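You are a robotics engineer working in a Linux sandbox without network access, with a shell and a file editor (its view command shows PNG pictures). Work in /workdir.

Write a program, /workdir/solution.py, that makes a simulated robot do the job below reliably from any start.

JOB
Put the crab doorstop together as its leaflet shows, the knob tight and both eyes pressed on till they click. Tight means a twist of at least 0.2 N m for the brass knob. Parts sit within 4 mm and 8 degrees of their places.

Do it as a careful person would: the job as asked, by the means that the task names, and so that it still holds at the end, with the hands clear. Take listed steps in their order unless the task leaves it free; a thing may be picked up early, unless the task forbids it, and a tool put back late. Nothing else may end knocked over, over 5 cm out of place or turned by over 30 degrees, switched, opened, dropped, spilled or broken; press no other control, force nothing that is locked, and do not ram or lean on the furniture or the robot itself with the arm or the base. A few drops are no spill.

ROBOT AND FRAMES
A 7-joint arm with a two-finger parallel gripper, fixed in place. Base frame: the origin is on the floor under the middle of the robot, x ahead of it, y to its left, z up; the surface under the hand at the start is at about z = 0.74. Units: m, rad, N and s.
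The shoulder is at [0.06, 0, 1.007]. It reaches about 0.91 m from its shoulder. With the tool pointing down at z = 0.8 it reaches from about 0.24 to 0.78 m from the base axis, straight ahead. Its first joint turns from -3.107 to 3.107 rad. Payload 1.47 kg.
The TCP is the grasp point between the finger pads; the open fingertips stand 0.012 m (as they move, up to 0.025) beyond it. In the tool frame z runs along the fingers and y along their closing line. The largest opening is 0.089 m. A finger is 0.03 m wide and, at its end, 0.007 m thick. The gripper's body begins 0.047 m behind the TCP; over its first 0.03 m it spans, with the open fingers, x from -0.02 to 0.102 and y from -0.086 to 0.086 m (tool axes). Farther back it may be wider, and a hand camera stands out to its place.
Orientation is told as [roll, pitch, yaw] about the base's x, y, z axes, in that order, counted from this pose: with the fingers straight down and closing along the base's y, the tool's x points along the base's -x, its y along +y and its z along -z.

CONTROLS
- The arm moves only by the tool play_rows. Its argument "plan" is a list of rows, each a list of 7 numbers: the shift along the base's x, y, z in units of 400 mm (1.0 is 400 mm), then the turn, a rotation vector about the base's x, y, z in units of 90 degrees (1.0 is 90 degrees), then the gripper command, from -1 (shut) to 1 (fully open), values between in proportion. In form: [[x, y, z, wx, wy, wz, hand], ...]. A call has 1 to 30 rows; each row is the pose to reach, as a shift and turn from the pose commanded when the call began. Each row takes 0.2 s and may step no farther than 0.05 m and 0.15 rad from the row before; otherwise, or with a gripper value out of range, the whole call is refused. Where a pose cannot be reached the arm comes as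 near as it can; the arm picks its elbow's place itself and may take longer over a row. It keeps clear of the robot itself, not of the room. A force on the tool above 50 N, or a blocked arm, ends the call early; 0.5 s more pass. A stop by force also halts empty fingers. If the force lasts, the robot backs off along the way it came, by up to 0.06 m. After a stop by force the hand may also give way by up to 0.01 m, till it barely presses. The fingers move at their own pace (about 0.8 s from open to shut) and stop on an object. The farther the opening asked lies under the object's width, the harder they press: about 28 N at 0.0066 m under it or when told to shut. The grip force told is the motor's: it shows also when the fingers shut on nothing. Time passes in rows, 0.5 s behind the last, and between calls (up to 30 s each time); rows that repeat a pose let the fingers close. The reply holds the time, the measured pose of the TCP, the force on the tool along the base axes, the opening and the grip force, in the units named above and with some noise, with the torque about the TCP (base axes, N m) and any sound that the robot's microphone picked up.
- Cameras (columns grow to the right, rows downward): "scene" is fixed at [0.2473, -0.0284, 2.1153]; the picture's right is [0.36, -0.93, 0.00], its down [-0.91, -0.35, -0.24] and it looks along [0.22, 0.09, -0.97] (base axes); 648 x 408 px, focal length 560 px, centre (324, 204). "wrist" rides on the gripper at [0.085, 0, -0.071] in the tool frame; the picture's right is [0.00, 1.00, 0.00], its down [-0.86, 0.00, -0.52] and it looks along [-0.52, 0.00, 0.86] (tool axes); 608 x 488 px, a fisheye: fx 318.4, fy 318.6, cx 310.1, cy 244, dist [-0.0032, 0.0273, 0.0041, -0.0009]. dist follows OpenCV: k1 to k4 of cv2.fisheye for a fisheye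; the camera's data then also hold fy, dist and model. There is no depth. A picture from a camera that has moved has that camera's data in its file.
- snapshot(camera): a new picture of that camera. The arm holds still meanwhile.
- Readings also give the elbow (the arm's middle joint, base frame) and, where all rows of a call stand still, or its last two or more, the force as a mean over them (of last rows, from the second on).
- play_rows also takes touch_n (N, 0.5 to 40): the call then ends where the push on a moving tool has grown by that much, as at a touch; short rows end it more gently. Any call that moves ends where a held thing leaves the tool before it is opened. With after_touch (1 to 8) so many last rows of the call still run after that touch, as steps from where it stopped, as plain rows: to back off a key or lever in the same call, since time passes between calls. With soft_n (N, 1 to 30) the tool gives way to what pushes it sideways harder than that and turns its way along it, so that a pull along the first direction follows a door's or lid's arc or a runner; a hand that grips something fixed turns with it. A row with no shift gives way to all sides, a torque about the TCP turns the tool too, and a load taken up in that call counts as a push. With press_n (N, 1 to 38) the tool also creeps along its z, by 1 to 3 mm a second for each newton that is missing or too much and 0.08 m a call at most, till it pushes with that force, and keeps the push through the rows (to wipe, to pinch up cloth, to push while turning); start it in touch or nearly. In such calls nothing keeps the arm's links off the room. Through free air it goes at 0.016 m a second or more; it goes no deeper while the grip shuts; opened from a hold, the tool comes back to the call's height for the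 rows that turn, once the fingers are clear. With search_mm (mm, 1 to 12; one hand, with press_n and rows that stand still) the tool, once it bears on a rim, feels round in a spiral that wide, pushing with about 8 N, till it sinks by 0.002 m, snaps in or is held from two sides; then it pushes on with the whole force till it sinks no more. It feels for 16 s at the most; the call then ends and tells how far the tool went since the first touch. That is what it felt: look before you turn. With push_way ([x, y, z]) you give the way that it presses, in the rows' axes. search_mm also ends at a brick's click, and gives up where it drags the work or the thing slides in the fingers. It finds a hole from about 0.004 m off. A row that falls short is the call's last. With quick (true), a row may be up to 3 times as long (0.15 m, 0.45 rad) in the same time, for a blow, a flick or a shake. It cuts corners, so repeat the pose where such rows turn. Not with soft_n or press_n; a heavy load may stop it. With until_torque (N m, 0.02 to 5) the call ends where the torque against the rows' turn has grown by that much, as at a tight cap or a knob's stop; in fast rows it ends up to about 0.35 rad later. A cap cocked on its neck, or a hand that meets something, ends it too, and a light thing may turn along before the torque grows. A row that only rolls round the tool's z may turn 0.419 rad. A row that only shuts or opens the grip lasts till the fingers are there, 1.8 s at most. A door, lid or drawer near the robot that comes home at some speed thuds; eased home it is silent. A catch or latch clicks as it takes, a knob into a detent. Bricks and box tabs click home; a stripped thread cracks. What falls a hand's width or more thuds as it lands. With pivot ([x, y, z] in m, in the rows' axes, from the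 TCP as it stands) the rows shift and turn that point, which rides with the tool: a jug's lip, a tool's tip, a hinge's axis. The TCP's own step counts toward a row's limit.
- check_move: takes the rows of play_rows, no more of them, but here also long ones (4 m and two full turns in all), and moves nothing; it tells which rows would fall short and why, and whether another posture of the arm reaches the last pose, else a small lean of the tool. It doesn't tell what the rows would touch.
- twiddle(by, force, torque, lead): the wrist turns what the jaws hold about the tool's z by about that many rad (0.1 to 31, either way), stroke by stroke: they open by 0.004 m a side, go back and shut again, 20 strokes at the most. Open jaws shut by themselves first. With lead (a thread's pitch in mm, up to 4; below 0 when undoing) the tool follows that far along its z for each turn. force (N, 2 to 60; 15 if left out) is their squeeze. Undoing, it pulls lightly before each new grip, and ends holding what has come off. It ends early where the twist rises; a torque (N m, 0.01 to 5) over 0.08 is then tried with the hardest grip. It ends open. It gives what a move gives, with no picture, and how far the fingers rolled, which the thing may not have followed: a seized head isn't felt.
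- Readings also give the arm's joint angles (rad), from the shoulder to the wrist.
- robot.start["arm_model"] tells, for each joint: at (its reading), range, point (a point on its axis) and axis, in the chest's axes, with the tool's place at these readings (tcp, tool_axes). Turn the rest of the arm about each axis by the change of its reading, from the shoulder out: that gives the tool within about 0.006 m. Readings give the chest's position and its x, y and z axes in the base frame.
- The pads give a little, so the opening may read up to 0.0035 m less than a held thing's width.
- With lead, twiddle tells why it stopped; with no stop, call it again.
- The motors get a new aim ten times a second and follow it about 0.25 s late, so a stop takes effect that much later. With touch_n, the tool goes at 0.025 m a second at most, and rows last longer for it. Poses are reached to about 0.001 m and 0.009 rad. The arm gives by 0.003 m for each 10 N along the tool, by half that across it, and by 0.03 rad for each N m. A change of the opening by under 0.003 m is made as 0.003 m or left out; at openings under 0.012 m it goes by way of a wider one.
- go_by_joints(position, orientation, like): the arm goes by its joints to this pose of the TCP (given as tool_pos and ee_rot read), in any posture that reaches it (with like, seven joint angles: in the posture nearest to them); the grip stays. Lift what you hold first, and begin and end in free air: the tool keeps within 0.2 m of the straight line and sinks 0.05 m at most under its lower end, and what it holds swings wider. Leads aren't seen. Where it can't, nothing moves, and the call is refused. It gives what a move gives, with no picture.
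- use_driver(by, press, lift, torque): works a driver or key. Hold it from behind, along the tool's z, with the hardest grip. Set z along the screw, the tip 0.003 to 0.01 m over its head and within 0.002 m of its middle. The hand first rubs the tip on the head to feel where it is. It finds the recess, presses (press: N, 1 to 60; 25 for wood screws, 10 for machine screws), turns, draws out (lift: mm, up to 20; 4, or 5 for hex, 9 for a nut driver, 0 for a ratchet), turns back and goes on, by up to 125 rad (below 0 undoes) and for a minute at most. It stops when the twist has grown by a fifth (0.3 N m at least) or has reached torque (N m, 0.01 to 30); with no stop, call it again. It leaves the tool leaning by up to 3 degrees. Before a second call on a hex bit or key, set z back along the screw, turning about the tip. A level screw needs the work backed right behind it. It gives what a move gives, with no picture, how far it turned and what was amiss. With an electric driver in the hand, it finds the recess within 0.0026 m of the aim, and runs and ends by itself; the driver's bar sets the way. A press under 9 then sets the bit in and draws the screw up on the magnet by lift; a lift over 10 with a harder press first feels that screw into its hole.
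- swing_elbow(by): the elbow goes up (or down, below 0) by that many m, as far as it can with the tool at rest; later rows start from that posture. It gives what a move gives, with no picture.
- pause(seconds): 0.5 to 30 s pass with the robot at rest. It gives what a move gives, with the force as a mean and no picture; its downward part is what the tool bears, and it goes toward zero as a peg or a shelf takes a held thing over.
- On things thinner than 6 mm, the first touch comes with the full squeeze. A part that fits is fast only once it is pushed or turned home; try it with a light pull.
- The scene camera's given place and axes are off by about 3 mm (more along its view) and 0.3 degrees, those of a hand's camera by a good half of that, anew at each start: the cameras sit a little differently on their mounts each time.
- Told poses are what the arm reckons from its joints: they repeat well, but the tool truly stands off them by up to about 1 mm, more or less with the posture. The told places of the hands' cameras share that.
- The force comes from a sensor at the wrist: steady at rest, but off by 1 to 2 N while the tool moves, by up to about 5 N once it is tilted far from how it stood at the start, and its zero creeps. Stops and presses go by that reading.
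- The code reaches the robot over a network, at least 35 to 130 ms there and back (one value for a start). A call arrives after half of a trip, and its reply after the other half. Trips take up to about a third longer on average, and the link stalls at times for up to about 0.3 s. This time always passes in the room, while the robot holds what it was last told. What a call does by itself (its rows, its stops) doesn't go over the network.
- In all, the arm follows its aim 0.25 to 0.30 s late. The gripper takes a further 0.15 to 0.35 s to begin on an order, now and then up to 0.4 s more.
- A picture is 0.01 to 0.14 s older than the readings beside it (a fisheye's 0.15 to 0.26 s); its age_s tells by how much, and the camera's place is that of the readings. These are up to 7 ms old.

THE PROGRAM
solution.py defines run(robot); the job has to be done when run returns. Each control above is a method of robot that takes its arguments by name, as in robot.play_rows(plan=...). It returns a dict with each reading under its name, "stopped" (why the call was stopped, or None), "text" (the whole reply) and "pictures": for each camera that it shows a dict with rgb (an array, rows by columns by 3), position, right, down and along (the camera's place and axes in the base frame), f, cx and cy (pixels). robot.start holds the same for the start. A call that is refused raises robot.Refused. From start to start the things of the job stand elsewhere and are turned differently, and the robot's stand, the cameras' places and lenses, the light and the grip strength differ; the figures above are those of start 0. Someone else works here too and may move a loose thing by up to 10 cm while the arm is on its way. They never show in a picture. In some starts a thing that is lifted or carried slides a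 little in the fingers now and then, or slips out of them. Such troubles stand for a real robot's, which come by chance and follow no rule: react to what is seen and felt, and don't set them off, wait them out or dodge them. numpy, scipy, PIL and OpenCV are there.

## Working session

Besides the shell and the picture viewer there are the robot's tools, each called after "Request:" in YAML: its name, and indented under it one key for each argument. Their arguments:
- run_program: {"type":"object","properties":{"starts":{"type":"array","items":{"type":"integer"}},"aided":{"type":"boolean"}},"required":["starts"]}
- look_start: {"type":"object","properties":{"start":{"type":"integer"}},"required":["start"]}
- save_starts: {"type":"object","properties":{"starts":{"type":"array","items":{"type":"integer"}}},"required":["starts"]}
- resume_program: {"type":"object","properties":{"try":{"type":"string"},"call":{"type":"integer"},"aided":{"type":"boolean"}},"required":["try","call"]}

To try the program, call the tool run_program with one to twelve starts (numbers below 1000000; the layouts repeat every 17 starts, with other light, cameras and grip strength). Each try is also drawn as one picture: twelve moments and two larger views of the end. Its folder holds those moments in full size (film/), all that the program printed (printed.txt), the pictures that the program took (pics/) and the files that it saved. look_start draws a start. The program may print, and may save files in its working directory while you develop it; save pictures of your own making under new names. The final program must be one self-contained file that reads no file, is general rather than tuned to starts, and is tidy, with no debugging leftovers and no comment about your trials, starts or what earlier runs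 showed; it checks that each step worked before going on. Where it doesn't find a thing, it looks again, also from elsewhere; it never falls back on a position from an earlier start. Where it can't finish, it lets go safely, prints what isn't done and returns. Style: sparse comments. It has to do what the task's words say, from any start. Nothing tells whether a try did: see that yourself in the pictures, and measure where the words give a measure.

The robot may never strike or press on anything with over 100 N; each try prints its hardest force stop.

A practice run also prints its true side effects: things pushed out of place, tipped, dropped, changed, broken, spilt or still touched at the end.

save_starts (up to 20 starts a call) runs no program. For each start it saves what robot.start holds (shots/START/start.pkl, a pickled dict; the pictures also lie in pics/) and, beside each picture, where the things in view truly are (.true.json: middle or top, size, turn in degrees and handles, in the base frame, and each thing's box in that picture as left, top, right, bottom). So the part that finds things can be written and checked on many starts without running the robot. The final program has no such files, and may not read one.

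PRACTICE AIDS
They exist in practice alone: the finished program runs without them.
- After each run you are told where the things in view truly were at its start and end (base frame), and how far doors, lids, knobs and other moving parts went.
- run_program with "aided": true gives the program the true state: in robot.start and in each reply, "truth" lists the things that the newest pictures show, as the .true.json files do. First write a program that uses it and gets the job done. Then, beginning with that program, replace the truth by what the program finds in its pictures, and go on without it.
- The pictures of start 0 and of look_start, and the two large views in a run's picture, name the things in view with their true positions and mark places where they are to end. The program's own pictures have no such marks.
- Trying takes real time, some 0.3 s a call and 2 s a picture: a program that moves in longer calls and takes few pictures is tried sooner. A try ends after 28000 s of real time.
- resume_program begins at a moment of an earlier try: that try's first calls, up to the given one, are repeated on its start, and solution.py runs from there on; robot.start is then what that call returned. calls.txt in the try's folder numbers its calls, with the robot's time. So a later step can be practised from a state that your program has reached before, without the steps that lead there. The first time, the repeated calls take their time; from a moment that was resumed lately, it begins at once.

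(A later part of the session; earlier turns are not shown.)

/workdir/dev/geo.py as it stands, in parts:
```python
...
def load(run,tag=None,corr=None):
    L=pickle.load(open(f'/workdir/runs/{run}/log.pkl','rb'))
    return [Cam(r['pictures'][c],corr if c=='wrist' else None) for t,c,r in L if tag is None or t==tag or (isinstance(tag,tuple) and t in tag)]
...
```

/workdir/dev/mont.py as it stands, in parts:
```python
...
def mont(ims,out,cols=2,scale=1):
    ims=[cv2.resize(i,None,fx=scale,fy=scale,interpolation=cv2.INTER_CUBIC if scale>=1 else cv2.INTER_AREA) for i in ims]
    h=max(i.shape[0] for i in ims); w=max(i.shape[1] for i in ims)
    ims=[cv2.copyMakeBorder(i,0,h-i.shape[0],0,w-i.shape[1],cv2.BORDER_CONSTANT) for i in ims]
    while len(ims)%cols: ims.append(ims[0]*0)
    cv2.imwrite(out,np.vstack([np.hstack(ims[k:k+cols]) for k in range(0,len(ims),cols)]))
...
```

```bash
cd /workdir && cat dev/geo.py dev/fit0.py dev/f_belly.py dev/f_car.py dev/f_hub.py dev/mont.py
```

```text
import pickle,numpy as np,cv2,sys,math
from scipy.spatial.transform import Rotation as Rot
from mont import mont
np.set_printoptions(precision=4, suppress=True, linewidth=200)
class Cam:
    def __init__(s,pic,corr=None):
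        s.rgb=pic['rgb']; s.p0=np.array(pic['position'],float)
        M=np.array([pic['right'],pic['down'],pic['along']],float).T
        U,_,V=np.linalg.svd(M); s.R0=U@V
        s.f=np.array([pic['f'],pic.get('fy',pic['f'])]); s.c=np.array([pic['cx'],pic['cy']],float)
        s.k=np.array(pic['dist']) if pic.get('model')=='fisheye' else None
        s.set(np.zeros(6) if corr is None else corr)
    def set(s,c):
        s.p=s.p0+s.R0@c[:3]; s.R=s.R0@Rot.from_rotvec(c[3:6]).as_matrix(); return s
    def proj(s,P):
        Q=(np.asarray(P)-s.p)@s.R
        if s.k is None: return Q[...,:2]/Q[...,2:]*s.f+s.c
        r=np.hypot(Q[...,0],Q[...,1])+1e-12; t=np.arctan2(r,Q[...,2]); t2=t*t
        d=t*(1+t2*(s.k[0]+t2*(s.k[1]+t2*(s.k[2]+t2*s.k[3]))))
        return Q[...,:2]*(d/r)[...,None]*s.f+s.c
    def ray(s,uv):
        x=(np.asarray(uv,float)-s.c)/s.f
        if s.k is None:
            v=np.concatenate([x,np.ones_like(x[...,:1])],-1); v/=np.linalg.norm(v,axis=-1,keepdims=True)
        else:
            d=np.linalg.norm(x,axis=-1)+1e-12; t=d.copy()
            for _ in range(12):
                t2=t*t; t=d/(1+t2*(s.k[0]+t2*(s.k[1]+t2*(s.k[2]+t2*s.k[3]))))
            v=np.concatenate([x*(np.sin(t)/d)[...,None],np.cos(t)[...,None]],-1)
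        return v@s.R.T
    def onz(s,uv,z):
        v=s.ray(uv); return s.p+v*((z-s.p[2])/v[...,2])[...,None]
    def plane(s,o,ex,ey,xr,yr,res):
        xs=np.arange(xr[0],xr[1],res); ys=np.arange(yr[1],yr[0],-res)
        P=np.asarray(o)+xs[None,:,None]*np.asarray(ex)+ys[:,None,None]*np.asarray(ey)
        uv=s.proj(P).astype(np.float32)
        return cv2.remap(s.rgb,uv[...,0],uv[...,1],cv2.INTER_CUBIC)
def load(run,tag=None,corr=None):
    L=pickle.load(open(f'/workdir/runs/{run}/log.pkl','rb'))
    return [Cam(r['pictures'][c],corr if c=='wrist' else None) for t,c,r in L if tag is None or t==tag or (isinstance(tag,tuple) and t in tag)]
def gam(im,g=0.75): return np.ascontiguousarray((255*(im[...,::-1]/255.)**g).astype(np.uint8))
def stretch(im,lo=1,hi=99.7):
    a,b=np.percentile(im,[lo,hi]); return np.ascontiguousarray(np.clip((im[...,::-1]-a)*255./(b-a),0,255).astype(np.uint8))
def grid(im,xr,yr,res,step=0.01):
    im=im.copy(); ov=im.copy()
    for x in np.arange(math.ceil(xr[0]/step),xr[1]/step):
        c=int(round((x*step-xr[0])/res)); cv2.line(ov,(c,0),(c,im.shape[0]),(255,255,255),1); cv2.putText(im,str(int(round(x*step*1000))),(c+1,10),0,0.35,(0,255,255));cv2.putText(ov,str(int(round(x*step*1000))),(c+1,10),0,0.35,(0,255,255))
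    for y in np.arange(math.ceil(yr[0]/step),yr[1]/step):
        r=int(round((yr[1]-y*step)/res)); cv2.line(ov,(0,r),(im.shape[1],r),(255,255,255),1); cv2.putText(im,str(int(round(y*step*1000))),(1,r-1),0,0.35,(0,255,255));cv2.putText(ov,str(int(round(y*step*1000))),(1,r-1),0,0.35,(0,255,255))
    return cv2.addWeighted(im,0.75,ov,0.25,0)
from geo import *
from scipy.optimize import least_squares
MM=1e-3; D=math.pi/180
def rz(a): c,s=math.cos(a),math.sin(a); return np.array([[c,-s,0],[s,c,0],[0,0,1.]])
class Shape:
    def __init__(s,E=None,smooth=None,solids=(),tag=None):
        s.E=np.zeros((0,4,3)) if E is None else np.array(E,float); s.smooth=np.zeros(len(s.E),bool) if smooth is None else np.array(smooth,bool); s.solids=list(solids)
        s.tag=np.array(['']*len(s.E),object) if tag is None else np.array(tag,object)
    def __add__(s,o): return Shape(np.concatenate([s.E,o.E]),np.r_[s.smooth,o.smooth],s.solids+o.solids,np.r_[s.tag,o.tag])
    def at(s,t,R=np.eye(3)):
        E=s.E@R.T; E[:,:2]+=t
        return Shape(E,s.smooth,[(n@R.T,d+(n@R.T)@np.asarray(t,float)) for n,d in s.solids],s.tag)
def loft(bot,top,parts='tbv',round_=False,tag='',hole=False,cut=1):
    bot=np.array(bot,float); top=np.array(top,float); n=len(bot); nx=np.roll(np.arange(n),-1)
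    N=np.cross(bot[nx]-bot+top[nx]-top,top-bot); N/=np.linalg.norm(N,axis=1)[:,None]
    up=np.cross(top[1]-top[0],top[2]-top[1]); up/=np.linalg.norm(up)
    sol=[(np.vstack([N,up,-up]),np.r_[(N*bot).sum(1),up@top[0],-up@bot[0]])]
    if hole: N=-N; sol=[]
    E=[];sm=[];tg=[]
    for i in range(n):
        j=nx[i]
        for k in range(cut):
            f=lambda a,b:(a+(b-a)*k/cut,a+(b-a)*(k+1)/cut)
            if 't' in parts: E.append([*f(top[i],top[j]),N[i],up]); sm.append(0); tg.append(tag+'t')
            if 'b' in parts: E.append([*f(bot[i],bot[j]),N[i],N[i]]); sm.append(0); tg.append(tag+'b')
        if 'v' in parts: E.append([bot[j],top[j],N[i],N[j]]); sm.append(round_); tg.append(tag+'v')
    return Shape(np.array(E).reshape(-1,4,3),sm,sol,tg)
def ring(a,b,z,n,ph=0):
    t=np.arange(n)*2*math.pi/n+ph; return np.c_[a*np.cos(t),b*np.sin(t),np.full(n,z)]
def sq(a,b,z): return np.array([[a,-b,z],[a,b,z],[-a,b,z],[-a,-b,z]])
def hidden(P,eye,solids,eps=0.25e-3):
    out=np.zeros(len(P),bool); V=eye-P
    for n,d in solids:
        a=d-eps-P@n.T; b=V@n.T
        with np.errstate(divide='ignore',invalid='ignore'): t=a/b
        lo=np.where(b<0,t,0).max(1); hi=np.where(b>0,t,1).min(1)
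        out|=np.maximum(lo,0)<np.minimum(hi,1)
    return out
def measure(cam,sh,S,mask=None,extra=(),minlen=2.0):
    if not hasattr(cam,'img'): cam.img=cv2.GaussianBlur(cam.rgb.astype(np.float32),(0,0),0.5)
    E=sh.E; M=E[:,:2].mean(1); v=cam.p-M; v/=np.linalg.norm(v,axis=1)[:,None]
    f1=(E[:,2]*v).sum(1); f2=(E[:,3]*v).sum(1)
    ok=np.where(sh.smooth,f1*f2<0,(np.maximum(f1,f2)>0.05)&(np.minimum(abs(f1),abs(f2))>0.12))
    idx=np.flatnonzero(ok); ts=np.linspace(0.18,0.82,7)
    P=E[idx,0,None]+(E[idx,1]-E[idx,0])[:,None]*ts[None,:,None]
    uv=cam.proj(P); t=uv[:,-1]-uv[:,0]; L=np.linalg.norm(t,axis=1); n=np.c_[-t[:,1],t[:,0]]/L[:,None]
    h,w=cam.rgb.shape[:2]
    ok=(L>minlen)&((uv>S+2)&(uv<[w-S-3,h-S-3])).all((1,2))
    ok&=~hidden(P[:,::3].reshape(-1,3),cam.p,list(sh.solids)+list(extra)).reshape(-1,3).any(1)
    ok&=(uv[...,1]<435).all(1)&(np.linalg.norm(uv-cam.c,axis=2)<345).all(1)
    if mask is not None:
        q=np.clip(uv.round().astype(int),0,[w-1,h-1]); ok&=~mask[q[...,1],q[...,0]].any(1)
    idx,uv,n,L=idx[ok],uv[ok],n[ok],L[ok]
    if not len(idx): return idx,uv[:,3],n,L
    o=np.arange(-S-1,S+1.01,0.25)
    G=(uv[:,:,None]+n[:,None,None]*o[None,None,:,None]).reshape(-1,len(o),2).astype(np.float32)
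    pr=cv2.remap(cam.img,G[...,0],G[...,1],cv2.INTER_CUBIC).reshape(len(idx),7,len(o),3).mean(1)
    g=np.linalg.norm(pr[:,4:]-pr[:,:-4],axis=2); o=o[2:-2]
    pk=(g[:,1:-1]>g[:,:-2])&(g[:,1:-1]>=g[:,2:])
    sc=pk*g[:,1:-1]*np.exp(-0.5*(o[1:-1]/(0.8*S))**2); k=sc.argmax(1)+1; i=np.arange(len(k))
    a,b,c=g[i,k-1],g[i,k],g[i,k+1]; off=o[k]+0.25*0.5*(a-c)/np.minimum(a-2*b+c,-1e-6)
    ok=(sc.max(1)>2)
    wt=np.sqrt(np.minimum(L,12)/12)*b/(b+8)
    return idx[ok],(uv[:,3]+n*off[:,None])[ok],n[ok],wt[ok]
def draw(cam,sh,box=None,scale=4,extra=(),meas=None):
    im=cv2.resize(gam(cam.rgb),None,fx=scale,fy=scale,interpolation=cv2.INTER_CUBIC)
    E=sh.E; M=E[:,:2].mean(1); v=cam.p-M
    f1=(E[:,2]*v).sum(1); f2=(E[:,3]*v).sum(1); ok=np.where(sh.smooth,f1*f2<0,np.maximum(f1,f2)>0)
    P=(E[ok,0,None]+(E[ok,1]-E[ok,0])[:,None]*np.linspace(0,1,6)[None,:,None]).reshape(-1,3)
    P=P[~hidden(P,cam.p,list(sh.solids)+list(extra))]; uv=cam.proj(P)
    for q in (uv+0.5)*scale-0.5: cv2.circle(im,tuple(int(x) for x in q.round()),1,(0,255,0),-1)
    if box is None: box=(*np.maximum(uv.min(0)-10,0),*(uv.max(0)+10))
    return im[int(box[1]*scale):int(box[3]*scale),int(box[0]*scale):int(box[2]*scale)]
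def solve(cams,model,x0,free,scheds=(5,3,2,1.5,1.5),viewsig=0.3,verbose=True,masks=None,prior={}):
    x=dict(x0); names=list(free); nv=len(cams); dv=np.zeros((nv,3))
    def setup(x,dv):
        c=np.array([x.get('c%d'%i,0) for i in range(6)])*np.array([MM]*3+[D]*3)
        for k,cm in enumerate(cams): cm.set(c); cm.p=cm.p+dv[k]*MM
        return model(x)
    for S in scheds:
        sh=setup(x,dv); ms=[measure(c,sh,S,None if masks is None else masks[k]) for k,c in enumerate(cams)]
        def res(z,raw=False):
            y=dict(x); y.update(zip(names,z)); d=z[len(names):].reshape(nv,3); sh=setup(y,d); M=sh.E[:,:2].mean(1)
            r=[((c.proj(M[i])-q)*n).sum(1)*(1 if raw else w/0.25) for c,(i,q,n,w) in zip(cams,ms)]
            if raw: return r
            return np.concatenate(r+[d.ravel()/viewsig]+[[(y[k]-x0[k])/prior.get(k,30) for k in names]])
        o=least_squares(res,np.r_[[x[k] for k in names],dv.ravel()],loss='cauchy',f_scale=max(1,S/2),diff_step=None,max_nfev=8)
        x.update(zip(names,o.x)); dv=o.x[len(names):].reshape(nv,3)
    r=np.concatenate(res(o.x,True)); sh=setup(x,dv); tg=np.concatenate([sh.tag[m[0]] for m in ms])
    if verbose:
        sd=np.sqrt(np.diag(np.linalg.pinv(o.jac.T@o.jac)))
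        print(' '.join(f'{k}={x[k]:.2f}({s:.2f})' for k,s in zip(names,sd)))
        print(' '.join(f'{t}:{(tg==t).sum()}/{np.median(abs(r[tg==t])):.2f}' for t in sorted(set(tg)))); print('dv',dv.round(2).tolist())
    return x,sh
from fit0 import *
cs=load('003_start0',('belly','bellyclose'))
def model(x):
    m=lambda k:x[k]*MM
    sh=loft(ring(m('a'),m('b'),m('zp')-0.004,20),ring(m('a'),m('b'),m('zp'),20),'t',tag='pl',cut=3)
    for i in range(5):
        for s in (1,-1):
            a=x['a%d'%i]*D; z=m('zp')
            pg=loft(sq(m('h'),m('h'),z),sq(m('h'),m('h'),z+m('zc')),tag='peg')+loft(sq(m('h'),m('h'),z+m('zc')),sq(m('ht'),m('ht'),z+m('zt')),'t',tag='tip')
            sh=sh+pg.at([s*m('x%d'%i),m('y%d'%i),0],rz(a if s>0 else math.pi-a))
    sh=sh+loft(ring(m('rs'),m('rs'),m('zp'),16),ring(m('rs'),m('rs'),m('zs'),16),'v',True,'stud',)
    sh=sh+loft(ring(m('rs'),m('rs'),m('zs'),16),ring(m('rst'),m('rst'),m('zst'),16),'t',True,'studtip',)
    sh=sh+loft(ring(m('rp'),m('rp'),m('zp'),16),ring(m('rp'),m('rp'),m('zpin'),16),'v',True,'pin').at([0,m('ypin'),0])
    return sh.at([m('X'),m('Y'),0.74],rz(x['yaw']*D))
if __name__=='__main__':
  x=dict(a=80,b=56,zp=16,zc=9,zt=12.5,h=4,ht=3,rs=4,zs=68,zst=70,rst=3,rp=3,zpin=45,ypin=30,X=720,Y=40,yaw=-90,c0=0,c1=-1.5,c2=-3,c3=0,c4=0,c5=0)
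  for i,(px,py,a) in enumerate([(34,-40,-60),(57,-25,-25),(67,0,0),(57,25,28),(33,40,58)]): x.update({'x%d'%i:px,'y%d'%i:py,'a%d'%i:a})
  x,sh=solve(cs,model,x,['X','Y','yaw','c0','c1','c2','c3','c4','c5'],(8,5,3),viewsig=1)
  x,sh=solve(cs,model,x,[k for k in x if k not in('zs','zpin','a','zp')],(3,2,2,1.5,1.5),viewsig=1)
  pickle.dump(x,open('belly.pkl','wb'))
  mont([draw(cs[9],sh,(120,20,510,280),3),draw(cs[11],sh,(150,0,510,240),3),draw(cs[13],sh,(120,20,510,280),3),draw(cs[2],sh,None,3)],'../v/a.png',2,.8)
from fit0 import *
b=pickle.load(open('belly4.pkl','rb')); cc={k:b[k] for k in b if k[0]=='c'}
cs=load('004_start4',('car','carclose'))
def model(x):
    m=lambda k:x[k]*MM
    h=[(m('px%d'%i),m('py%d'%i)) for i in range(6)]
    P=[(0,m('yf'))]+h+[(0,m('yr'))]+[(-a,b) for a,b in h[::-1]]
    sh=loft([(a,b,0) for a,b in P],[(a,b,m('zo')) for a,b in P],'tb',tag='out',cut=4)
    for s in (1,-1):
        T=[(s*m('sx'),m('sy')),(s*.078,m('s1')),(s*.078,m('s2'))][::s]
        sh=sh+loft([(a,b,m('zs0')) for a,b in T],[(a,b,m('zs')) for a,b in T],'t',tag='spike',cut=3)
        e=loft(ring(m('rpad'),m('rpad'),0.005,12),ring(m('rpad'),m('rpad'),m('zpad'),12),'t',True,'pad')
        e=e+loft(ring(m('rpin'),m('rpin'),m('zpad'),8),ring(m('rpin'),m('rpin'),m('zpin'),8),'tv',True,'pin')
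        sh=sh+e.at([s*m('ex'),m('ey'),0])
    sh=sh+loft(ring(.07,.048,.003,16),ring(.04,.03,.009,16),'')
    sh=sh+loft(ring(m('A'),m('B'),.009,24),ring(m('A'),m('B'),m('zb'),24),'tv',True,'boss')
    sh=sh+loft(ring(m('A'),m('B'),m('zb'),24),ring(m('At'),m('Bt'),m('zt'),24),'t',True,'top')
    sh=sh+loft(ring(m('rh'),m('rh'),0,12),ring(m('rh'),m('rh'),m('zt'),12),'t',True,'hole',True)
    sh=sh+loft(ring(m('rr'),m('rr'),0,8),ring(m('rr'),m('rr'),m('zr'),8),'t',True,'rear',True).at([0,m('yh'),0])
    return sh.at([m('X'),m('Y'),0.74],rz(x['yaw']*D))
x=dict(X=670.7,Y=260,yaw=-90.6,yf=-56,yr=57,zo=3,sx=104,sy=-9,s1=-3,s2=-17,zs=4,zs0=0,rpad=6,zpad=13,rpin=2.5,zpin=21,ex=17,ey=-40,A=25,B=19,zb=22,At=22,Bt=16,zt=25,rh=4.5,rr=3.8,zr=11,yh=30,**cc)
for i,p in enumerate([(36,-54),(62,-39),(80,-17),(82,7),(64,36),(36,55)]): x['px%d'%i],x['py%d'%i]=p
x,sh=solve(cs,model,x,['X','Y','yaw'],(4,3),viewsig=0.3)
x,sh=solve(cs,model,x,[k for k in x if k not in cc and k!='zs0'],(3,3,2,2,1.5),viewsig=0.3,prior={k:3 for k in x})
pickle.dump(x,open('car.pkl','wb'))
mont([draw(cs[k],sh,None,3) for k in (2,6,7,8)],'../v/a.png',2,.8)
def rev(prof,n=16,tag=''):
    sh=Shape()
    for i,((r0,z0),(r1,z1)) in enumerate(zip(prof,prof[1:])): sh=sh+loft(ring(r0*MM,r0*MM,z0*MM,n),ring(r1*MM,r1*MM,z1*MM,n),'tbv' if i==0 else 'tv',True,tag+str(i))
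    return sh
cs=load('004_start4','knob')
x=dict(X=652,Y=-147,yaw=-53,r=16,z=18,**cc)
x,sh=solve(cs,lambda x:(rev([(x['r'],0),(x['r'],x['z'])])+loft(ring(.016,.016,.018,16),ring(.008,.008,.023,16),'')).at([x['X']*MM,x['Y']*MM,.74],rz(x['yaw']*D)),x,['X','Y','r','z'],(3,3,2,1.5))
o=[draw(c,sh,None,6) for c in cs]
cs=load('004_start4','eye',np.array([b['c%d'%i] for i in range(6)])*np.array([MM]*3+[D]*3))
sh=rev([(6,0),(6,12)]).at([.71,-.325,.74])+rev([(8,17),(8,17.1)]).at([.71,-.325,.74])
mont(o+[draw(c,sh,None,8) for c in cs],'../v/b.png',4,1)
from fit0 import *
cs=load('003_start0',('board','boardside'))
def model(x):
    m=lambda k:x[k]*MM
    sh=Shape()
    for i in range(5):
        hub=loft(sq(m('h'),m('h'),m('z0')),sq(m('h'),m('h'),m('z1')),tag='hub')+loft(sq(m('r'),m('r'),m('z0')),sq(m('r'),m('r'),m('z1')),'t',tag='hole',hole=True)
        arm=loft(sq(.02,.006,m('z0')+.001),sq(.02,.006,m('z1')),'').at([.028,0,0])+loft(sq(.02,.006,m('z0')),sq(.02,.006,.06),'').at([.06,0,0])
        sh=sh+(hub+arm).at([0,(i-2)*m('s'),0])
    return sh.at([m('X'),m('Y'),0.74],rz(x['yaw']*D))
b=pickle.load(open('belly.pkl','rb'))
x=dict(h=8,r=4.5,z0=22,z1=38,s=35,X=598+38.5*math.cos(25*D),Y=-211+38.5*math.sin(25*D),yaw=205,**{k:b[k] for k in b if k[0]=='c'})
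x,sh=solve(cs,model,x,['X','Y','yaw','z1'],(8,5,3),viewsig=1)
x,sh=solve(cs,model,x,['X','Y','yaw','z1','z0','h','r','s'],(4,3,2,1.5),viewsig=1)
mont([draw(cs[k],sh,None,3) for k in (1,5,7,9)],'../v/a.png',2,.8)
R=rz(x['yaw']*D); o=np.array([x['X']*MM,x['Y']*MM,0.74])
xr=(-0.015,0.11);yr=(-0.002,0.075);res=0.00014
out=[]
for k,y in ((7,-0.076),(7,-0.041),(9,0.076),(6,-0.076)):
    out.append(grid(gam(cs[k].plane(o+R[:,1]*y,R[:,0],[0,0,1],xr,yr,res),0.6),xr,yr,res))
mont(out,'../v/b.png',2,1)
import sys,cv2,numpy as np
def mont(ims,out,cols=2,scale=1):
    ims=[cv2.resize(i,None,fx=scale,fy=scale,interpolation=cv2.INTER_CUBIC if scale>=1 else cv2.INTER_AREA) for i in ims]
    h=max(i.shape[0] for i in ims); w=max(i.shape[1] for i in ims)
    ims=[cv2.copyMakeBorder(i,0,h-i.shape[0],0,w-i.shape[1],cv2.BORDER_CONSTANT) for i in ims]
    while len(ims)%cols: ims.append(ims[0]*0)
    cv2.imwrite(out,np.vstack([np.hstack(ims[k:k+cols]) for k in range(0,len(ims),cols)]))
if __name__=='__main__':
    out,cols,scale=sys.argv[1],int(sys.argv[2]),float(sys.argv[3])
    mont([cv2.imread(f) for f in sys.argv[4:]],out,cols,scale)
```

View /workdir/start0/pics/000_scene.png

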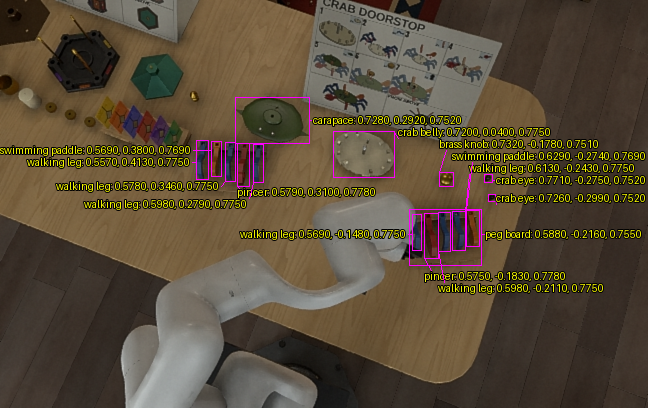

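View /workdir/start0/pics/000_wrist.png

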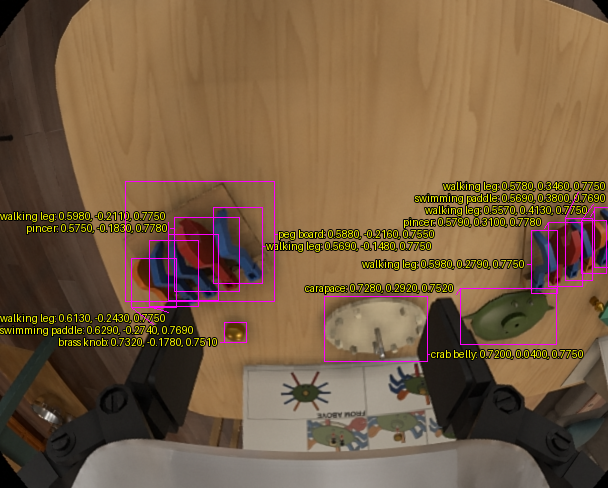

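```bash
cd /workdir/dev && python -c "
from geo import *
o=[]
for s in (0,1,3,5):
    o+=[np.ascontiguousarray(c.rgb[...,::-1]) for c in load('006_start%d'%s,'over')]
mont(o,'../v/a.png',3,0.9)
L=pickle.load(open('../runs/006_start1/log.pkl','rb'))
print(L[0][2].keys()); print(L[0][2]['text']); print(L[0][2]['truth'])
print({k:v for k,v in L[0][2]['pictures']['wrist'].items() if k!='rgb'})
"; cat ../runs/006_start1/calls.txt; ls ../runs/006_start1
```

```text
dict_keys(['stopped', 'text', 'taken', 'truth', 'pictures'])
taken
[{'name': 'walking leg', 'centre': [0.461, 0.309, 0.775], 'size': [0.093, 0.016, 0.058], 'yaw': -151.0, 'tilt': 0, 'foot_top_z': [0.746, 0.803]}, {'name': 'swimming paddle', 'centre': [0.479, 0.279, 0.769], 'size': [0.09, 0.016, 0.046], 'yaw': -151.0, 'tilt': 0, 'foot_top_z': [0.746, 0.791]}, {'name': 'walking leg', 'centre': [0.495, 0.248, 0.775], 'size': [0.093, 0.016, 0.058], 'yaw': -151.0, 'tilt': 0, 'foot_top_z': [0.746, 0.803]}, {'name': 'pincer', 'centre': [0.504, 0.213, 0.778], 'size': [0.112, 0.016, 0.064], 'yaw': -151.0, 'tilt': 0, 'foot_top_z': [0.746, 0.809]}, {'name': 'walking leg', 'centre': [0.529, 0.187, 0.775], 'size': [0.093, 0.016, 0.058], 'yaw': -151.0, 'tilt': 0, 'foot_top_z': [0.746, 0.803]}, {'name': 'walking leg', 'centre': [0.541, -0.156, 0.775], 'size': [0.093, 0.016, 0.058], 'yaw': 176.0, 'tilt': 0, 'foot_top_z': [0.746, 0.803]}, {'name': 'pincer', 'centre': [0.529, -0.19, 0.778], 'size': [0.112, 0.016, 0.064], 'yaw': 176.0, 'tilt': 0, 'foot_top_z': [0.746, 0.809]}, {'name': 'walking leg', 'centre': [0.536, -0.225, 0.775], 'size': [0.093, 0.016, 0.058], 'yaw': 176.0, 'tilt': 0, 'foot_top_z': [0.746, 0.803]}, {'name': 'walking leg', 'centre': [0.534, -0.26, 0.775], 'size': [0.093, 0.016, 0.058], 'yaw': 176.0, 'tilt': 0, 'foot_top_z':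 [0.746, 0.803]}, {'name': 'swimming paddle', 'centre': [0.533, -0.295, 0.769], 'size': [0.09, 0.016, 0.046], 'yaw': 176.0, 'tilt': 0, 'foot_top_z': [0.746, 0.791]}, {'name': 'carapace', 'centre': [0.744, 0.349, 0.752], 'size': [0.208, 0.115, 0.025], 'yaw': -101.0, 'tilt': 0, 'foot_top_z': [0.74, 0.765]}, {'name': 'brass knob', 'centre': [0.777, -0.082, 0.751], 'size': [0.032, 0.032, 0.023], 'yaw': -106.0, 'tilt': 0, 'foot_top_z': [0.74, 0.763]}, {'name': 'crab eye', 'centre': [0.806, -0.251, 0.752], 'size': [0.016, 0.016, 0.025], 'yaw': -83.0, 'tilt': 0, 'foot_top_z': [0.74, 0.765]}, {'name': 'crab eye', 'centre': [0.7, -0.309, 0.752], 'size': [0.016, 0.016, 0.025], 'yaw': -87.0, 'tilt': 0, 'foot_top_z': [0.74, 0.765]}, {'name': 'peg board', 'centre': [0.526, -0.225, 0.755], 'size': [0.176, 0.126, 0.03], 'yaw': -94.0, 'tilt': 0, 'foot_top_z': [0.74, 0.77]}, {'name': 'crab belly', 'centre': [0.72, 0.04, 0.775], 'size': [0.16, 0.112, 0.07], 'yaw': -90.0, 'tilt': 0, 'foot_top_z': [0.74, 0.81]}]
{'position': array([ 0.586 , -0.1988,  1.0742]), 'right': array([-0.0048, -1.    , -0.0005]), 'down': array([-1.    ,  0.0048,  0.0016]), 'along': array([-0.0016,  0.0005, -1.    ]), 'f': 318.4, 'cx': 310.1, 'cy': 244.0, 'fy': 318.6, 'dist': array([-0.0032,  0.0273,  0.0041, -0.0009]), 'model': 'fisheye', 'age_s': 0.209}
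1 3.5 s go_by_joints
2 6.1 s play_rows
3 7.5 s pause
4 7.6 s snapshot
5 10.2 s play_rows
6 11.6 s pause
7 11.7 s snapshot
8 13.5 s play_rows
9 14.9 s pause
10 15.0 s snapshot
11 20.0 s play_rows
12 21.4 s pause
13 21.5 s snapshot
14 24.9 s play_rows
15 26.3 s pause
16 26.4 s snapshot
17 29.9 s play_rows
18 31.3 s pause
19 31.4 s snapshot
calls.txt
film
film.png
log.pkl
pics
printed.txt
solution.py
```

View /workdir/v/a.png

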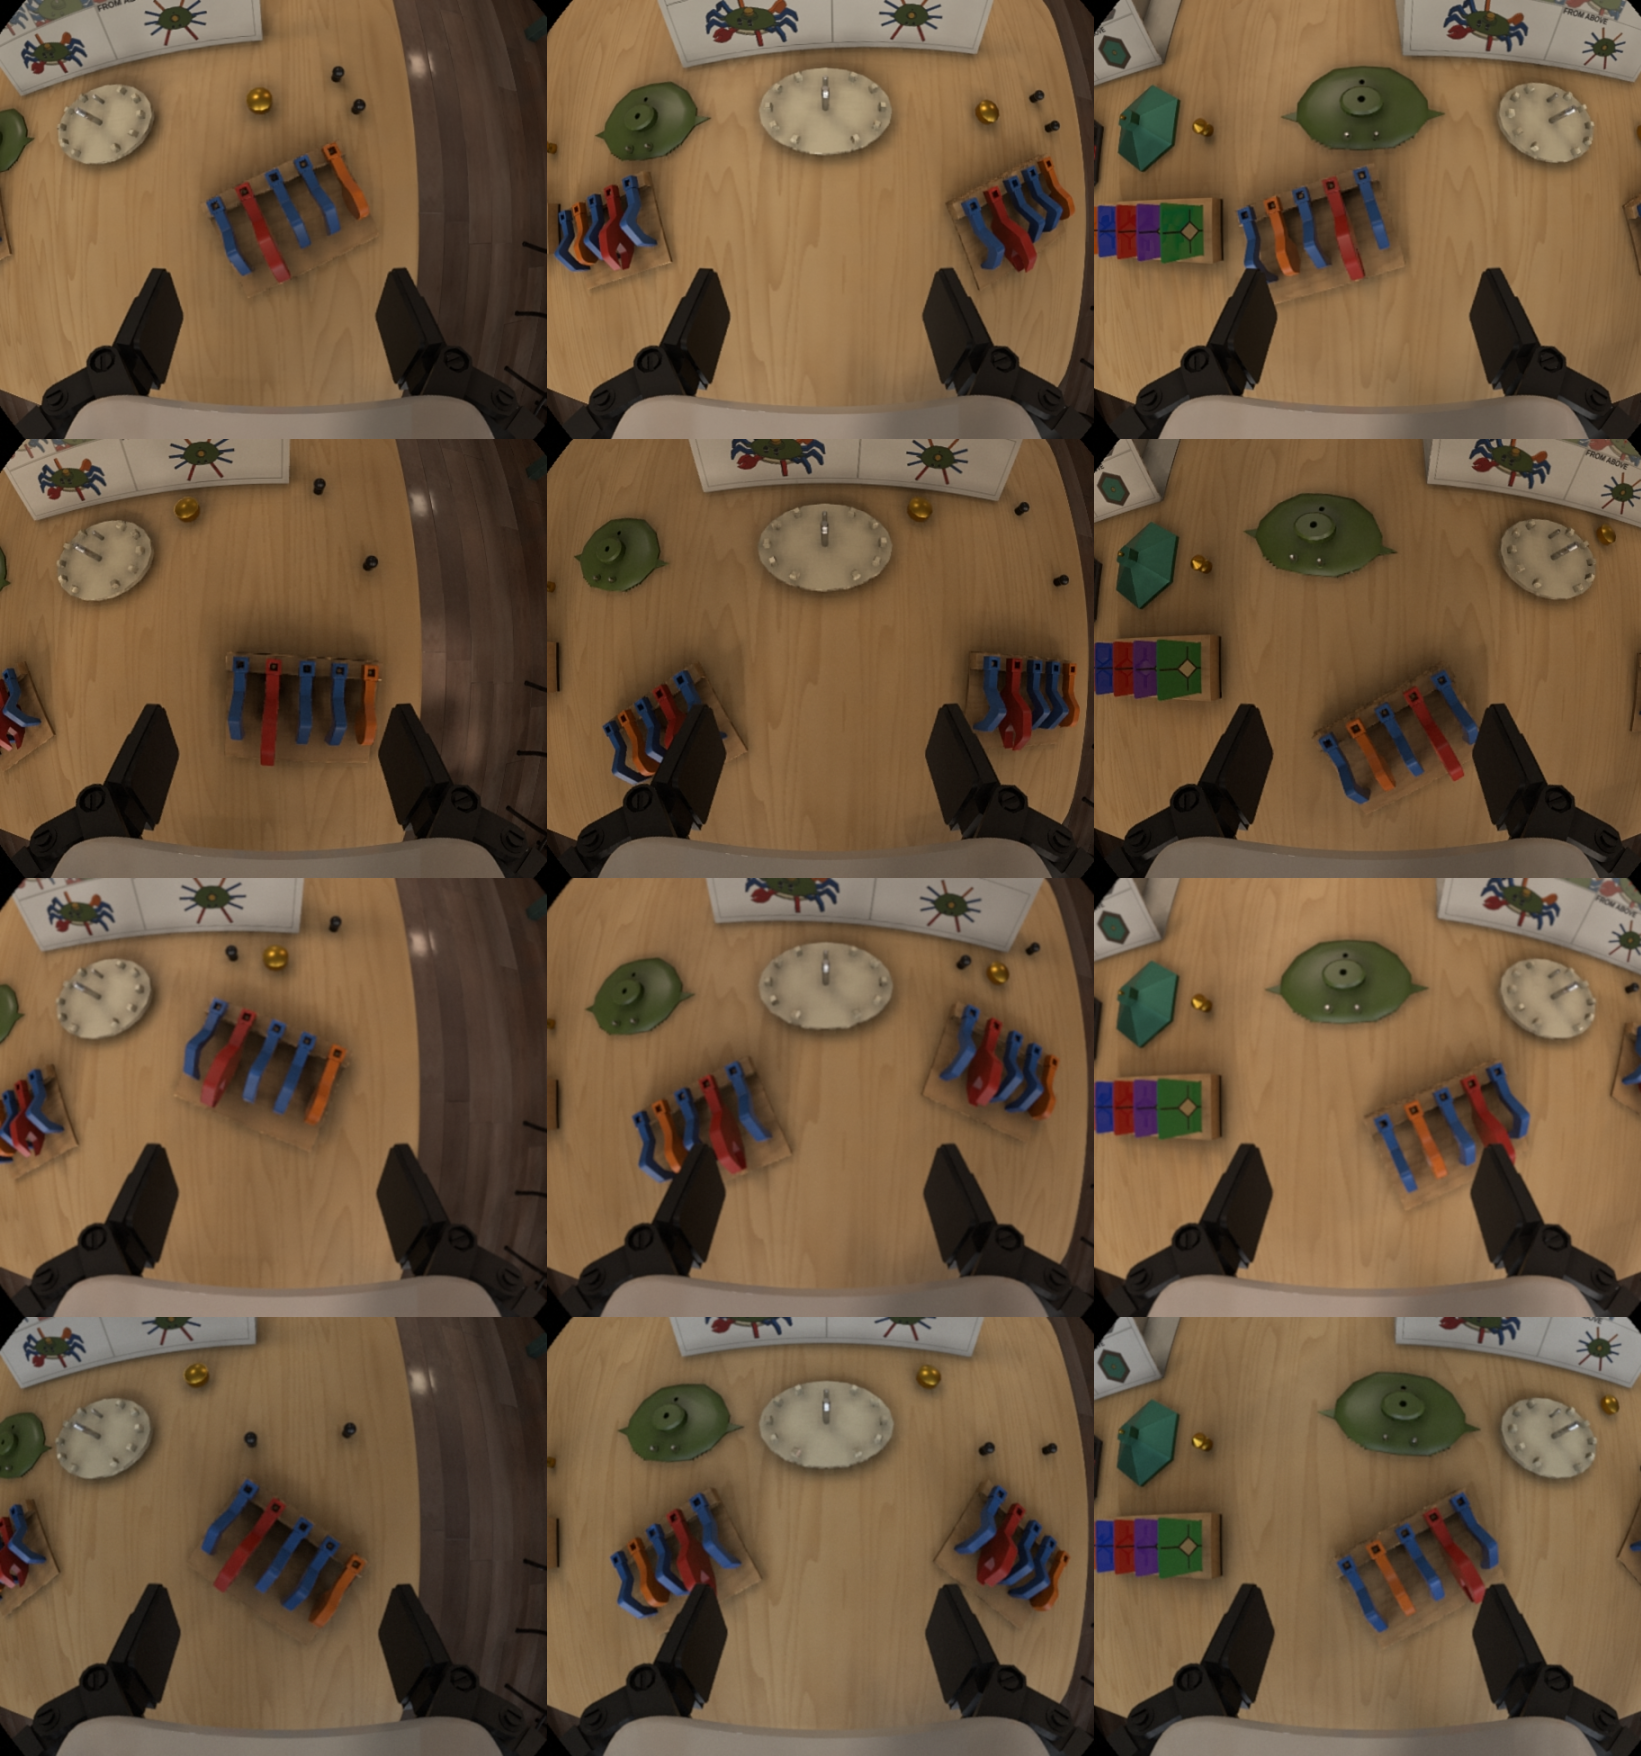

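```bash
cd /workdir/dev && cat > lay.py <<'EOF'
import json,glob,numpy as np,cv2,math
from mont import mont
D=math.pi/180
def things(s):
    T={}
    for f in glob.glob(f'/workdir/shots/{s}/pics/*.true.json'):
        j=json.load(open(f)); j=j if isinstance(j,list) else j.get('things',j)
        for t in j:
            c=t.get('centre') or t.get('middle')
            T[(t['name'],round(c[0],2),round(c[1],2))]=t
    return list(T.values())
PEG=[(34,-40,-62,104),(59,-23,-25,85),(67,1,2,85),(57,25,28,85),(33,40,60,82)]
if __name__=='__main__':
  ims=[]
  for s in range(17):
    im=np.full((560,400,3),255,np.uint8); k=650
    px=lambda p:np.int32(np.round(np.c_[(1.0-np.array(p)[:,0])*k,(0.47-np.array(p)[:,1])*k]))[:,::-1]
    im=np.full((400,560,3),255,np.uint8)
    def rect(c,yaw,a0,a1,b):
        u=np.array([math.cos(yaw*D),math.sin(yaw*D)]); v=np.array([-u[1],u[0]]); c=np.array(c[:2])
        return [c+u*a0-v*b,c+u*a1-v*b,c+u*a1+v*b,c+u*a0+v*b]
    row=[]
    for t in things(s):
        c=t['centre']; z=t['size']; n=t['name']
        col={'walking leg':(255,0,0),'pincer':(0,0,255),'swimming paddle':(0,140,255),'carapace':(0,120,0),'brass knob':(0,200,200),'crab eye':(0,0,0)}.get(n,(120,120,120))
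        cv2.polylines(im,[px(rect(c,t['yaw'],-z[0]/2,z[0]/2,z[1]/2))],True,col,1)
        if n not in('walking leg','pincer','swimming paddle'): row.append(f"{n.split()[-1][:4]}({c[0]:.3f},{c[1]:.3f},{t['yaw']:.0f})")
        if n=='walking leg' and False: pass
    for x,y,a,L in PEG:
        for sg in (1,-1):
            cv2.fillPoly(im,[px(rect([.72+y/1e3,.04-sg*x/1e3],(a if sg>0 else 180-a)-90,-.008,L/1e3,.006))],(200,0,200))
    cv2.putText(im,str(s),(5,20),0,0.7,(0,0,0)); ims.append(im); print(s,' '.join(sorted(row)))
  mont(ims,'../v/a.png',4,0.85)
EOF
python lay.py; head -c 600 ../shots/1/pics/*scene.true.json
```

```text
0 bell(0.720,0.040,-90) boar(0.588,-0.216,-65) cara(0.728,0.292,-89) eye(0.726,-0.299,-117) eye(0.771,-0.275,-86) knob(0.732,-0.178,-108)
1 boar(0.526,-0.225,-94) cara(0.744,0.349,-101) eye(0.700,-0.309,-87) eye(0.806,-0.251,-83) knob(0.777,-0.082,-106)
2 bell(0.720,0.040,-90) boar(0.474,-0.103,-83) cara(0.764,0.330,-92) eye(0.610,-0.272,-55) eye(0.825,-0.282,-118) knob(0.683,-0.228,-78)
3 boar(0.614,-0.180,-112) cara(0.731,0.314,-91) eye(0.764,-0.143,-121) eye(0.811,-0.274,-75) knob(0.757,-0.197,-88)
4 boar(0.486,0.182,-116) cara(0.672,0.260,-91) eye(0.710,-0.325,-108) eye(0.798,-0.262,-83) knob(0.652,-0.147,-53) pane(0.575,0.490,0)
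5 boar(0.547,0.223,-61) cara(0.741,0.245,-95) eye(0.699,-0.168,-53) eye(0.713,-0.285,-114) knob(0.795,-0.094,-84) pane(0.575,0.490,0)
6 bell(0.720,0.040,-90) boar(0.568,0.252,-111) cara(0.742,0.349,-92) eye(0.683,-0.124,-102) eye(0.710,-0.290,-72) knob(0.707,-0.172,-85)
7 bell(0.720,0.040,-90) boar(0.535,-0.190,-116) cara(0.772,0.285,-92) eye(0.655,-0.228,-97) eye(0.817,-0.278,-119) knob(0.782,-0.201,-53)
8 boar(0.605,-0.171,-78) cara(0.754,0.282,-99) eye(0.714,-0.215,-87) eye(0.716,-0.273,-103) knob(0.787,-0.170,-63)
9 boar(0.511,-0.136,-69) cara(0.719,0.276,-107) eye(0.676,-0.321,-104) eye(0.793,-0.199,-66) knob(0.753,-0.135,-78)
10 boar(0.518,0.204,-97) cara(0.680,0.289,-94) eye(0.708,-0.263,-107) eye(0.794,-0.225,-62) knob(0.696,-0.156,-77)
11 boar(0.502,-0.127,-112) cara(0.763,0.343,-89) eye(0.655,-0.291,-85) eye(0.708,-0.183,-80) knob(0.696,-0.085,-102)
12 boar(0.613,-0.222,-85) cara(0.639,0.280,-92) eye(0.720,-0.308,-60) eye(0.762,-0.270,-67) knob(0.725,-0.199,-86)
13 bell(0.720,0.040,-90) boar(0.505,-0.169,-109) cara(0.723,0.290,-95) eye(0.793,-0.302,-127) eye(0.807,-0.242,-90) knob(0.644,-0.141,-55)
14 bell(0.720,0.040,-90) boar(0.561,-0.202,-96) cara(0.753,0.294,-88) eye(0.758,-0.216,-67) eye(0.808,-0.228,-124) knob(0.684,-0.111,-98)
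15 cara(0.745,0.317,-86) eye(0.768,-0.297,-60) eye(0.808,-0.231,-75) knob(0.627,-0.056,-63)
16 bell(0.720,0.040,-90) boar(0.512,-0.217,-79) cara(0.669,0.326,-76) eye(0.647,-0.268,-101) eye(0.796,-0.198,-75) knob(0.715,-0.177,-99)
{"time_s": 0.0, "things": [{"name": "walking leg", "centre": [0.461, 0.309, 0.775], "size": [0.093, 0.016, 0.058], "yaw": -151.0, "tilt": 0, "foot_top_z": [0.746, 0.803], "box": [168, 222, 193, 270]}, {"name": "swimming paddle", "centre": [0.479, 0.279, 0.769], "size": [0.09, 0.016, 0.046], "yaw": -151.0, "tilt": 0, "foot_top_z": [0.746, 0.791], "box": [185, 216, 207, 258]}, {"name": "walking leg", "centre": [0.495, 0.248, 0.775], "size": [0.093, 0.016, 0.058], "yaw": -151.0, "tilt": 0, "foot_top_z": [0.746, 0.803], "box": [202, 209, 226, 256]}, {"name": "pincer", "centre": [0.504, 0.213, 0.77
```

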